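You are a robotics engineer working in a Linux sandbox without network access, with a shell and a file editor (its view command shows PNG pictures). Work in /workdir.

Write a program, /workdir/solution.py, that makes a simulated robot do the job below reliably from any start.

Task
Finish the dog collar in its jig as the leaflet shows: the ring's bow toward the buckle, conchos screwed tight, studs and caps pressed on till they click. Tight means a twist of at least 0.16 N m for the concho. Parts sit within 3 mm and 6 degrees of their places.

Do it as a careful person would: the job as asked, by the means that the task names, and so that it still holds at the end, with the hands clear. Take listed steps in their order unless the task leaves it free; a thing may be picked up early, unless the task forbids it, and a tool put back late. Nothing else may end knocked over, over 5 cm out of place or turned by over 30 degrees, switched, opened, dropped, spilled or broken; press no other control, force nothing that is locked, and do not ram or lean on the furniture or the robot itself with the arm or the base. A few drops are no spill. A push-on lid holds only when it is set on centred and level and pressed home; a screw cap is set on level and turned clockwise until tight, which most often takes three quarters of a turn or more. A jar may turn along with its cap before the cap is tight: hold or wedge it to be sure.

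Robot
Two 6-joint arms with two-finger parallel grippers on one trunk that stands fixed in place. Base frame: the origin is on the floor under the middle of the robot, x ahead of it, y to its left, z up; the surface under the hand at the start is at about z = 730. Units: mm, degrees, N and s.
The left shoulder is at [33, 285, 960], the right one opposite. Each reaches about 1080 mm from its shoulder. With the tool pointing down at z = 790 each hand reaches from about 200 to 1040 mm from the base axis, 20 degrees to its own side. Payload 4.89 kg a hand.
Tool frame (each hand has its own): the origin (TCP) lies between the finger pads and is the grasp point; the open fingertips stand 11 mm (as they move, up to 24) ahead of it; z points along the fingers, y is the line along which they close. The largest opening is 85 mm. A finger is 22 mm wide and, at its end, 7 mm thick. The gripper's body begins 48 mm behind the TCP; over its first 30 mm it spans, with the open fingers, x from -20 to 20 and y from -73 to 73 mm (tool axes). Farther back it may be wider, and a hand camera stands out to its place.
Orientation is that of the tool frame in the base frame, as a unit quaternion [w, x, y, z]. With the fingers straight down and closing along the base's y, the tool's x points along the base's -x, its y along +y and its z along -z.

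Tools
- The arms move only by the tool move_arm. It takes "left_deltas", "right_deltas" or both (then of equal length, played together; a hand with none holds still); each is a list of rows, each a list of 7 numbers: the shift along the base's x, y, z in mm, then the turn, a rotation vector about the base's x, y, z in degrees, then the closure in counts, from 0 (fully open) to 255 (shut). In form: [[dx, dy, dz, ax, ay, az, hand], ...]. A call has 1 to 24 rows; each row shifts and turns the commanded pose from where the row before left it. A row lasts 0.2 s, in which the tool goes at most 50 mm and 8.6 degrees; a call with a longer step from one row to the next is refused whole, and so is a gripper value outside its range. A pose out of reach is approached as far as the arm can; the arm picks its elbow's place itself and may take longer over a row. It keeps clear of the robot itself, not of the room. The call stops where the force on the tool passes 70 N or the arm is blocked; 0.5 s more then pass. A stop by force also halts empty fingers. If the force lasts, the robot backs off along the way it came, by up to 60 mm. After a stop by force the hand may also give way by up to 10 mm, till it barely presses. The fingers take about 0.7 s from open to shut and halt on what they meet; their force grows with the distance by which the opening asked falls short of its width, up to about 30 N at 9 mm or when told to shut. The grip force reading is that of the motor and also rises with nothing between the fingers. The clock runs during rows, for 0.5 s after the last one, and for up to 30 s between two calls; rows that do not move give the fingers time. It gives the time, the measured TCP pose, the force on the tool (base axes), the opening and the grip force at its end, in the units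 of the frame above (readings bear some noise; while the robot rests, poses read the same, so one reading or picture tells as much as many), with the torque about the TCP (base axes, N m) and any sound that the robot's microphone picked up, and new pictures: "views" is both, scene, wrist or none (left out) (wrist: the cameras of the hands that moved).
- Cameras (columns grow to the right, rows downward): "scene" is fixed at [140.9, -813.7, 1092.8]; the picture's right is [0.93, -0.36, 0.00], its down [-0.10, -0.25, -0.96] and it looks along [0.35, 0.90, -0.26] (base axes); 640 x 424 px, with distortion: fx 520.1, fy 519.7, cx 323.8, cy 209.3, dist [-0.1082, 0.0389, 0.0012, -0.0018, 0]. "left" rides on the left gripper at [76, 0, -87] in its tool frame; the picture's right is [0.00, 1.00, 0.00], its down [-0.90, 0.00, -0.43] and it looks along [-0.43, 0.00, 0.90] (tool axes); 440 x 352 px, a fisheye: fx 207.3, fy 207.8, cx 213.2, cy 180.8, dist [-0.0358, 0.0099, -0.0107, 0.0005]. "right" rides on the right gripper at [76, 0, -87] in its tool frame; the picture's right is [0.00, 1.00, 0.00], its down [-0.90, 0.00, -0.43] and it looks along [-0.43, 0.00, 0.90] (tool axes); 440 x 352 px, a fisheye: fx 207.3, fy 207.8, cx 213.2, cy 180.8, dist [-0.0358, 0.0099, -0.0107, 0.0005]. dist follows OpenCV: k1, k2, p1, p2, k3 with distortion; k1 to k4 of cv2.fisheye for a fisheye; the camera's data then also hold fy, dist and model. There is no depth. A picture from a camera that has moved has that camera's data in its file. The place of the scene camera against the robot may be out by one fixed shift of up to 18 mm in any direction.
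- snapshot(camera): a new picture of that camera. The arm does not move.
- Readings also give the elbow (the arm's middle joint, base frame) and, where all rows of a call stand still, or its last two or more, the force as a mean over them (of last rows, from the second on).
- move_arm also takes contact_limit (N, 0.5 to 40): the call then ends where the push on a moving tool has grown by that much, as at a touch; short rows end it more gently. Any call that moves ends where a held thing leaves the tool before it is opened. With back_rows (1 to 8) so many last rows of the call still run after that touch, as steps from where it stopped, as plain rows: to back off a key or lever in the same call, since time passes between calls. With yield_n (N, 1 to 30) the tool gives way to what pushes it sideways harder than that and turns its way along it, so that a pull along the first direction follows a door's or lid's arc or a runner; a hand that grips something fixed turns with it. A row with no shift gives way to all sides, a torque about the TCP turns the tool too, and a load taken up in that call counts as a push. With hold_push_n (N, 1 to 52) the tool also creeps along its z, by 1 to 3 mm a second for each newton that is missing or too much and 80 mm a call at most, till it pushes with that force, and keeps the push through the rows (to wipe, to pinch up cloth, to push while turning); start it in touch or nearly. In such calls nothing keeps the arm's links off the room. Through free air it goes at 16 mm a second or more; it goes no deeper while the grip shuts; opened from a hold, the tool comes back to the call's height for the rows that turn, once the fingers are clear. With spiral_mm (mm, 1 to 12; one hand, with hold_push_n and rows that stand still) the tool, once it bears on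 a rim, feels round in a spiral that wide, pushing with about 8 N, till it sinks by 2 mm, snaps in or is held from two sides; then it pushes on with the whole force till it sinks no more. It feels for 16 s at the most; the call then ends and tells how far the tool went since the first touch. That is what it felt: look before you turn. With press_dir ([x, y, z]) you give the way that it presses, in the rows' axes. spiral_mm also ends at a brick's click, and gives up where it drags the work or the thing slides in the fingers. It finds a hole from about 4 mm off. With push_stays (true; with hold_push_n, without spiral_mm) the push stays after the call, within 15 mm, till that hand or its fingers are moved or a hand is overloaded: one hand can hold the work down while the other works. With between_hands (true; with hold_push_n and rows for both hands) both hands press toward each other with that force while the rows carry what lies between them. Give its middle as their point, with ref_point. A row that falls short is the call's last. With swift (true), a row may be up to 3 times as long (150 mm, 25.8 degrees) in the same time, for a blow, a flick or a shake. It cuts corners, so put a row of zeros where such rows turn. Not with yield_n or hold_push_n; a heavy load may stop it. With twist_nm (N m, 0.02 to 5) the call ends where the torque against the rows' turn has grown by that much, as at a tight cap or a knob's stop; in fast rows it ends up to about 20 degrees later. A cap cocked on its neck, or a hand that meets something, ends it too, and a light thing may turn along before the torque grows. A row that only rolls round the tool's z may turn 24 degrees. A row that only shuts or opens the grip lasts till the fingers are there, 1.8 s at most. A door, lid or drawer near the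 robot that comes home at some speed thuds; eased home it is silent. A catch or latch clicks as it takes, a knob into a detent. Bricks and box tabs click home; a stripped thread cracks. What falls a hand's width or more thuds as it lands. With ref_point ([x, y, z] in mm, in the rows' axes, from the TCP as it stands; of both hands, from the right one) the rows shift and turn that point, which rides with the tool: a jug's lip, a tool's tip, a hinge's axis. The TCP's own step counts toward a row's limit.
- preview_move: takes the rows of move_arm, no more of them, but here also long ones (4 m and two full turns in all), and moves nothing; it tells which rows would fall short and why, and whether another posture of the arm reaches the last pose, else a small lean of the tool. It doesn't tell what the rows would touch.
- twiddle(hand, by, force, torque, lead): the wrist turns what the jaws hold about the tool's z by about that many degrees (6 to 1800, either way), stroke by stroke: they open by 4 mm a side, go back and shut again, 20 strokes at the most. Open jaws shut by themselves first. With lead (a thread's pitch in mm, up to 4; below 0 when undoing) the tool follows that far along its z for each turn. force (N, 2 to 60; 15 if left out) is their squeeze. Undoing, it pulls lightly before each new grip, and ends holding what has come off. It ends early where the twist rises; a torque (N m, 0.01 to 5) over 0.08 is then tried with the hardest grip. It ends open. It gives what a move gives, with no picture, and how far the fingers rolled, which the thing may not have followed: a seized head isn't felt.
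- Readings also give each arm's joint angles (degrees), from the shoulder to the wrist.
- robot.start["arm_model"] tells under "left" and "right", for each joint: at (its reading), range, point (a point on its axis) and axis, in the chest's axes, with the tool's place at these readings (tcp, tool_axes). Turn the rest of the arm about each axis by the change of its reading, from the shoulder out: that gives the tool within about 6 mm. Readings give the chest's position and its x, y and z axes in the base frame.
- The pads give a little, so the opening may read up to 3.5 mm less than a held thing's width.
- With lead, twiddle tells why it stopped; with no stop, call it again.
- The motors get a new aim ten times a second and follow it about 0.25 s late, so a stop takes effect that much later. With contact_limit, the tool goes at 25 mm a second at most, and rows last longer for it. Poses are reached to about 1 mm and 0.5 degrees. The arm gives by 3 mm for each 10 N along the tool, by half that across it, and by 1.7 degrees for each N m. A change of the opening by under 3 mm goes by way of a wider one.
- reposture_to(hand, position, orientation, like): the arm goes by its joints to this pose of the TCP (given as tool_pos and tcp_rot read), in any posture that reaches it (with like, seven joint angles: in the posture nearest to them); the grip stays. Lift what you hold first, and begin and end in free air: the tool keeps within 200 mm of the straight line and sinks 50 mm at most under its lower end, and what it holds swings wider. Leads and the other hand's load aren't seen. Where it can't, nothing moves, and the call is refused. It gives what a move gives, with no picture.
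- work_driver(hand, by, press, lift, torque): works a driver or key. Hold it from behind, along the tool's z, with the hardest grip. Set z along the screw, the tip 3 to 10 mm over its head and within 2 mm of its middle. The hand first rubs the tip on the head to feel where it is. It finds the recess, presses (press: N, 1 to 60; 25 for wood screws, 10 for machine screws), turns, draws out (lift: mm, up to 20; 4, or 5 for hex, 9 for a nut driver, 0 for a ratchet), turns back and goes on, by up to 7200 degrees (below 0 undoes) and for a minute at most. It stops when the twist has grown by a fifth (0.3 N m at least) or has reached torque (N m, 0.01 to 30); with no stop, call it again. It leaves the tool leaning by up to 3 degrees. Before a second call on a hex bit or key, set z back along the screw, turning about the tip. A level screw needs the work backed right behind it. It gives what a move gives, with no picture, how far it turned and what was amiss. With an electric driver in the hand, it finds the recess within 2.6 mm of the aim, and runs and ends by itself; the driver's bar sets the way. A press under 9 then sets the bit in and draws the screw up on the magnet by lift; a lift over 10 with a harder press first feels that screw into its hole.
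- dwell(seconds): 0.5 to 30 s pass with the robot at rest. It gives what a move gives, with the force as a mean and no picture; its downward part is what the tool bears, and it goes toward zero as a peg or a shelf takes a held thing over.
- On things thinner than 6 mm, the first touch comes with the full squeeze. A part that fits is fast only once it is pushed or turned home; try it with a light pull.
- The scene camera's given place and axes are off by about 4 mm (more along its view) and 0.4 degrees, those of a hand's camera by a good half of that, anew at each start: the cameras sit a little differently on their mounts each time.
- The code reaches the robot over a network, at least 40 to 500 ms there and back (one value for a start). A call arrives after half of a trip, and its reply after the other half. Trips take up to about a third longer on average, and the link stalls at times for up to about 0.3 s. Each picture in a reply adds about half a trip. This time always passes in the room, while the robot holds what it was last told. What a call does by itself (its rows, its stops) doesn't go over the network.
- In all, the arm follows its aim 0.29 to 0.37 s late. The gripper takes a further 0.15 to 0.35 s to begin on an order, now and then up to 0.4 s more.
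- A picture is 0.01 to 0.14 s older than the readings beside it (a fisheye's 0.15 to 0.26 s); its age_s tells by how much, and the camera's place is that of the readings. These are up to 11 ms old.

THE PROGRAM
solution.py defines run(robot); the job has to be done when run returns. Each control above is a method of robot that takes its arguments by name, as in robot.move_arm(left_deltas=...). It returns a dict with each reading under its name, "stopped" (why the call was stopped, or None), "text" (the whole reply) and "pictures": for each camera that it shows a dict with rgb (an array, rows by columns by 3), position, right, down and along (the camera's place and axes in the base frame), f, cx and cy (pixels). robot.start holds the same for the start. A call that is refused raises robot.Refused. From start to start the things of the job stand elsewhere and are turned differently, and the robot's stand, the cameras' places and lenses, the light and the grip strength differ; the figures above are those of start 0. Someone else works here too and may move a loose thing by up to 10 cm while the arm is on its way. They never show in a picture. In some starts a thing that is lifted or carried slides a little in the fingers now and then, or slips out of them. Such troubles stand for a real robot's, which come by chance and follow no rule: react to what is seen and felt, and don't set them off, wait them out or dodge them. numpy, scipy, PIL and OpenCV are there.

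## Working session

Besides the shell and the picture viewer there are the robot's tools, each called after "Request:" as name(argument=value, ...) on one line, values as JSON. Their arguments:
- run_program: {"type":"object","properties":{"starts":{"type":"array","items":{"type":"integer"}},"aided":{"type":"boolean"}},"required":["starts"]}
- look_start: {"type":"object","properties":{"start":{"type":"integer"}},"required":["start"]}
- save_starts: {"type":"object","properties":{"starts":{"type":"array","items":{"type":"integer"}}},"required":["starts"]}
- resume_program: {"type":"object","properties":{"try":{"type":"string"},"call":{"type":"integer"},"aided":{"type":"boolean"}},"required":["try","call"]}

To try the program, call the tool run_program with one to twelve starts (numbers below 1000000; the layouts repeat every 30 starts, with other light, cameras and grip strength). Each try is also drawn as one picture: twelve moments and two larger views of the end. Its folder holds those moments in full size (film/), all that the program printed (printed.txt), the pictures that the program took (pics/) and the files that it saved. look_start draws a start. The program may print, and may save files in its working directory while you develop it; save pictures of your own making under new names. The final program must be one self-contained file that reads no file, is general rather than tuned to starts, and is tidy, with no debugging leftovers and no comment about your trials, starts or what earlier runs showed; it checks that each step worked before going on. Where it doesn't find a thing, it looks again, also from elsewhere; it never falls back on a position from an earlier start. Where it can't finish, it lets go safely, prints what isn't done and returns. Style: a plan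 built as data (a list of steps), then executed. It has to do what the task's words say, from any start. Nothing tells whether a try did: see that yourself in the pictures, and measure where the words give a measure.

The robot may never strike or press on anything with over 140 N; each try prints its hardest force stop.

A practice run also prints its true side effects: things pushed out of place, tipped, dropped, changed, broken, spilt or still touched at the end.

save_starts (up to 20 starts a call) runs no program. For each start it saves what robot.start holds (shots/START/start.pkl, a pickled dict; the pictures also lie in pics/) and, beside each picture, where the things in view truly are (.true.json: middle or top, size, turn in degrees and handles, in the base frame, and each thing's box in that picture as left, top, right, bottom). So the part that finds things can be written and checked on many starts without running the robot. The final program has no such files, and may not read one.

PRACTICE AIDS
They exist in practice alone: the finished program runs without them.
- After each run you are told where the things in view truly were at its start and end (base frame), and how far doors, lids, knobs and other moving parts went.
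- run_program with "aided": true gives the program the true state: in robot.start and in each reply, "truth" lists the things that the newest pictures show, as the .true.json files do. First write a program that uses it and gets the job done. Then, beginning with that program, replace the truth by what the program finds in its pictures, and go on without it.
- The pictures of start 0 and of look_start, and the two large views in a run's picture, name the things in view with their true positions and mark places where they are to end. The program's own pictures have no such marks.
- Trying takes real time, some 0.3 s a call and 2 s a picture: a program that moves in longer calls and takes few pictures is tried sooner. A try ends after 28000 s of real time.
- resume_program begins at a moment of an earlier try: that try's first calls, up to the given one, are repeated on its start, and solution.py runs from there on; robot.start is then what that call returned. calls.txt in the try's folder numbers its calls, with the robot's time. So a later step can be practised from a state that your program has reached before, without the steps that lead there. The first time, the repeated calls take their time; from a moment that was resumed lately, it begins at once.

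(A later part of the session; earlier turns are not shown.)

Request:
run_program(starts=[0,9,21])

```text
start 0: the program ran to its end; ended at 41 s after 22 calls; force stops 0; side effects: none; picture: runs/015_start0/film.png
truly, at the start (base frame, mm): dee ring middle [340.0, 281.0, 755.0], turned -90.0 degrees; ring keeper middle [270.0, 276.0, 757.0], turned -90.0 degrees; leather rosette middle [340.0, -4.0, 754.0], turned -90.0 degrees; leather rosette middle [340.0, -74.0, 754.0], turned -90.0 degrees; leather rosette middle [340.0, -144.0, 754.0], turned -90.0 degrees; rivet cap middle [340.0, 206.0, 757.0], turned -90.0 degrees; rivet cap middle [270.0, 206.0, 757.0], turned -90.0 degrees; cone stud middle [340.0, 136.0, 759.0], turned -90.0 degrees; cone stud middle [270.0, 136.0, 759.0], turned -90.0 degrees; cone stud middle [340.0, 66.0, 759.0], turned -90.0 degrees; cone stud middle [270.0, 66.0, 759.0], turned -90.0 degrees; concho middle [270.0, -4.0, 758.0], turned -90.0 degrees; concho middle [270.0, -74.0, 758.0], turned -90.0 degrees; concho middle [270.0, -144.0, 758.0], turned -90.0 degrees; turquoise stud middle [340.0, -214.0, 758.0], turned -90.0 degrees; turquoise stud middle [270.0, -214.0, 758.0], turned -90.0 degrees
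truly, at the end (base frame, mm): dee ring middle [340.0, 281.0, 755.0], turned -90.0 degrees; ring keeper middle [270.0, 276.0, 757.0], turned -90.0 degrees; leather rosette middle [340.0, -4.0, 754.0], turned -90.0 degrees; leather rosette middle [340.0, -144.0, 754.0], turned -90.0 degrees; rivet cap middle [340.0, 206.0, 757.0], turned -90.0 degrees; rivet cap middle [270.0, 206.0, 757.0], turned -90.0 degrees; cone stud middle [340.0, 136.0, 759.0], turned -90.0 degrees; cone stud middle [270.0, 136.0, 759.0], turned -90.0 degrees; cone stud middle [340.0, 66.0, 759.0], turned -90.0 degrees; cone stud middle [270.0, 66.0, 759.0], turned -90.0 degrees; concho middle [270.0, -4.0, 758.0], turned -90.0 degrees; concho middle [270.0, -74.0, 758.0], turned -90.0 degrees; concho middle [270.0, -144.0, 758.0], turned -90.0 degrees; turquoise stud middle [340.0, -214.0, 758.0], turned -90.0 degrees; turquoise stud middle [270.0, -214.0, 758.0], turned -90.0 degrees; turquoise stud middle [340.0, -284.0, 758.0], turned -90.0 degrees
overview 4.4 [4.1770e+02 1.0000e+00 1.0512e+03] None
[371.  -5.] [702. 298.] 90.0
s1 6.8 [386.  149.4 859.9] None
s2 9.3 [ 386.8 -149.7  859.1] None
s3 12.0 [332.3  30.5 835.1] None
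s4 15.4 [331.5 -59.1 833.3] None
s5 17.7 [331.5 -59.7 835.3] None
s6 19.4 [ 3.306e+02 -5.000e-01  8.155e+02] None
post-136 21.7 [ 433.8 -214.4  815.6] None
post0 23.4 [434.9 -77.9 815. ] None
post100 25.1 [433.3  21.2 813.9] None
post210 26.8 [434.6 131.4 814.9] None
ring 339.7 279 28.5 [340.7 200.1 813.3] None
keeper 269.7 276.4 30.1 [271.2 199.2 814.5] None
cap 269.7 206.4 31.6 [270.6 127.7 814.6] None
cap 339.7 206.4 33.1 [339.4 128.1 815.5] None
cone 339.7 136.4 34.6 [341.5  59.4 814.8] None
cone 269.7 66.4 36.3 [270.8  -9.4 815.2] None
concho 269.7 -3.6 37.8 [270.1 -77.1 815.4] None
rosette 339.7 -73.6 39.6 [ 339.4 -148.5  815. ] None
stone 339.7 -213.6 41.3 [ 339.1 -289.2  815.1] None

start 9: the program ran to its end; ended at 45 s after 22 calls; force stops 0; side effects: none; picture: runs/015_start9/film.png
truly, at the start (base frame, mm): dee ring middle [390.0, 181.0, 755.0], turned -90.0 degrees; ring keeper middle [320.0, 176.0, 757.0], turned -90.0 degrees; leather rosette middle [390.0, -104.0, 754.0], turned -90.0 degrees; leather rosette middle [390.0, -174.0, 754.0], turned -90.0 degrees; leather rosette middle [390.0, -244.0, 754.0], turned -90.0 degrees; rivet cap middle [390.0, 106.0, 757.0], turned -90.0 degrees; rivet cap middle [320.0, 106.0, 757.0], turned -90.0 degrees; cone stud middle [390.0, 36.0, 759.0], turned -90.0 degrees; cone stud middle [320.0, 36.0, 759.0], turned -90.0 degrees; cone stud middle [390.0, -34.0, 759.0], turned -90.0 degrees; cone stud middle [320.0, -34.0, 759.0], turned -90.0 degrees; concho middle [320.0, -104.0, 758.0], turned -90.0 degrees; concho middle [320.0, -174.0, 758.0], turned -90.0 degrees; concho middle [320.0, -244.0, 758.0], turned -90.0 degrees; turquoise stud middle [390.0, -314.0, 758.0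], turned -90.0 degrees; turquoise stud middle [320.0, -314.0, 758.0], turned -90.0 degrees
truly, at the end (base frame, mm): dee ring middle [390.0, 181.0, 755.0], turned -90.0 degrees; ring keeper middle [320.0, 176.0, 757.0], turned -90.0 degrees; leather rosette middle [390.0, -104.0, 754.0], turned -90.0 degrees; leather rosette middle [390.0, -174.0, 754.0], turned -90.0 degrees; leather rosette middle [390.0, -244.0, 754.0], turned -90.0 degrees; cone stud middle [390.0, 36.0, 759.0], turned -90.0 degrees; cone stud middle [320.0, 36.0, 759.0], turned -90.0 degrees; cone stud middle [390.0, -34.0, 759.0], turned -90.0 degrees; cone stud middle [320.0, -34.0, 759.0], turned -90.0 degrees; concho middle [320.0, -104.0, 758.0], turned -90.0 degrees; concho middle [320.0, -174.0, 758.0], turned -90.0 degrees; concho middle [320.0, -244.0, 758.0], turned -90.0 degrees; turquoise stud middle [390.0, -314.0, 758.0], turned -90.0 degrees; turquoise stud middle [320.0, -314.0, 758.0], turned -90.0 degrees; turquoise stud middle [390.0, -384.0, 758.0], turned -90.0 degrees; turquoise stud middle [320.0, -384.0, 758.0], turned -90.0 degrees
overview 3.7 [4.2150e+02 9.0000e-01 1.0491e+03] None
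[ 425. -102.] [684. 290.] 90.0
s1 6.2 [435.8  48.7 862.4] None
s2 8.9 [ 437.  -249.5  859.9] None
s3 11.8 [380.2 -69.7 834.5] None
s4 15.4 [ 380.3 -160.3  836.6] None
s5 17.9 [ 380.2 -159.9  836. ] None
s6 19.8 [ 381.  -101.5  814.9] None
post-136 22.5 [ 486.2 -317.7  817.5] None
post0 24.4 [ 482.8 -179.7  815.2] None
post100 26.4 [482.8 -80.9 815.3] None
post210 28.4 [483.3  30.6 814.3] None
ring 389.7 179 30.3 [389.4 105.3 815.5] None
keeper 319.7 176.4 32.0 [320.  100.9 815.4] None
cap 319.7 106.4 33.8 [319.6  30.6 815.2] None
cap 389.7 106.4 35.5 [390.7  31.1 816.3] None
cone 389.7 36.4 37.2 [389.2 -38.8 816.1] None
cone 319.7 -33.6 39.1 [ 318.2 -108.9  815. ] None
concho 319.7 -103.6 40.9 [ 319.6 -178.9  814.5] None
rosette 389.7 -173.6 42.8 [ 388.5 -248.7  815.1] None
stone 389.7 -313.6 44.8 [ 388.6 -390.3  814.2] None

start 21: the program ran to its end; ended at 45 s after 22 calls; force stops 0; side effects: none; picture: runs/015_start21/film.png
truly, at the start (base frame, mm): dee ring middle [440.0, 381.0, 755.0], turned -90.0 degrees; ring keeper middle [370.0, 376.0, 757.0], turned -90.0 degrees; leather rosette middle [440.0, 96.0, 754.0], turned -90.0 degrees; leather rosette middle [440.0, 26.0, 754.0], turned -90.0 degrees; leather rosette middle [440.0, -44.0, 754.0], turned -90.0 degrees; rivet cap middle [440.0, 306.0, 757.0], turned -90.0 degrees; rivet cap middle [370.0, 306.0, 757.0], turned -90.0 degrees; cone stud middle [440.0, 236.0, 759.0], turned -90.0 degrees; cone stud middle [370.0, 236.0, 759.0], turned -90.0 degrees; cone stud middle [440.0, 166.0, 759.0], turned -90.0 degrees; cone stud middle [370.0, 166.0, 759.0], turned -90.0 degrees; concho middle [370.0, 96.0, 758.0], turned -90.0 degrees; concho middle [370.0, 26.0, 758.0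], turned -90.0 degrees; concho middle [370.0, -44.0, 758.0], turned -90.0 degrees; turquoise stud middle [440.0, -114.0, 758.0], turned -90.0 degrees; turquoise stud middle [370.0, -114.0, 758.0], turned -90.0 degrees
truly, at the end (base frame, mm): dee ring middle [440.0, 381.0, 755.0], turned -90.0 degrees; ring keeper middle [370.0, 376.0, 757.0], turned -90.0 degrees; leather rosette middle [440.0, 96.0, 754.0], turned -90.0 degrees; leather rosette middle [440.0, -44.0, 754.0], turned -90.0 degrees; rivet cap middle [440.0, 306.0, 757.0], turned -90.0 degrees; rivet cap middle [370.0, 306.0, 757.0], turned -90.0 degrees; cone stud middle [440.0, 236.0, 759.0], turned -90.0 degrees; cone stud middle [370.0, 236.0, 759.0], turned -90.0 degrees; cone stud middle [440.0, 166.0, 759.0], turned -90.0 degrees; cone stud middle [370.0, 166.0, 759.0], turned -90.0 degrees; concho middle [370.0, 96.0, 758.0], turned -90.0 degrees; concho middle [370.0, 26.0, 758.0], turned -90.0 degrees; concho middle [370.0, -44.0, 758.0], turned -90.0 degrees; turquoise stud middle [440.0, -114.0, 758.0], turned -90.0 degrees; turquoise stud middle [370.0, -114.0, 758.0], turned -90.0 degrees; turquoise stud middle [440.0, -184.0, 758.0], turned -90.0 degrees
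overview 6.1 [4.2180e+02 1.0000e-01 1.0496e+03] None
[473.  96.] [704. 298.] 90.0
s1 8.8 [486.  251.2 861.5] None
s2 11.4 [485.2 -50.7 860.6] None
s3 14.2 [430.3 128.  834.8] None
s4 17.6 [429.9  39.7 835.2] None
s5 20.0 [429.6  40.5 835.6] None
s6 21.9 [430.9  99.  814.9] None
post-136 24.2 [ 534.  -114.2  813.4] None
post0 26.0 [536.4  21.1 816.1] None
post100 27.8 [534.2 120.1 816.2] None
post210 29.6 [533.2 231.5 817. ] None
ring 439.7 379 31.4 [439.  303.1 814.6] None
keeper 369.7 376.4 33.3 [368.2 297.2 814.3] None
cap 369.7 306.4 34.9 [369.1 229.3 813.9] None
cap 439.7 306.4 36.5 [440.4 230.4 815.1] None
cone 439.7 236.4 38.1 [439.8 162.1 815.3] None
cone 369.7 166.4 39.9 [369.6  90.4 816.1] None
concho 369.7 96.4 41.5 [369.   18.7 815.3] None
rosette 439.7 26.4 43.3 [439.2 -48.9 814.7] None
stone 439.7 -113.6 45.1 [ 439.  -189.3  817.1] None
```

```bash
cd /workdir; ls -ld --time-style=full-iso runs/015*; ls -l --time-style=full-iso runs/015*/printed.txt
```

```text
drwxr-xr-x 4 agent agent 4096 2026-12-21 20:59:07.357514225 +0000 runs/015_start0
drwxr-xr-x 4 agent agent 4096 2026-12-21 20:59:11.381514363 +0000 runs/015_start21
drwxr-xr-x 4 agent agent 4096 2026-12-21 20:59:10.597514336 +0000 runs/015_start9
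-rw-r--r-- 1 agent agent 882 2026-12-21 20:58:56.809513861 +0000 runs/015_start0/printed.txt
-rw-r--r-- 1 agent agent 862 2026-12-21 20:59:01.869514035 +0000 runs/015_start21/printed.txt
-rw-r--r-- 1 agent agent 890 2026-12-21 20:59:00.741513997 +0000 runs/015_start9/printed.txt
```

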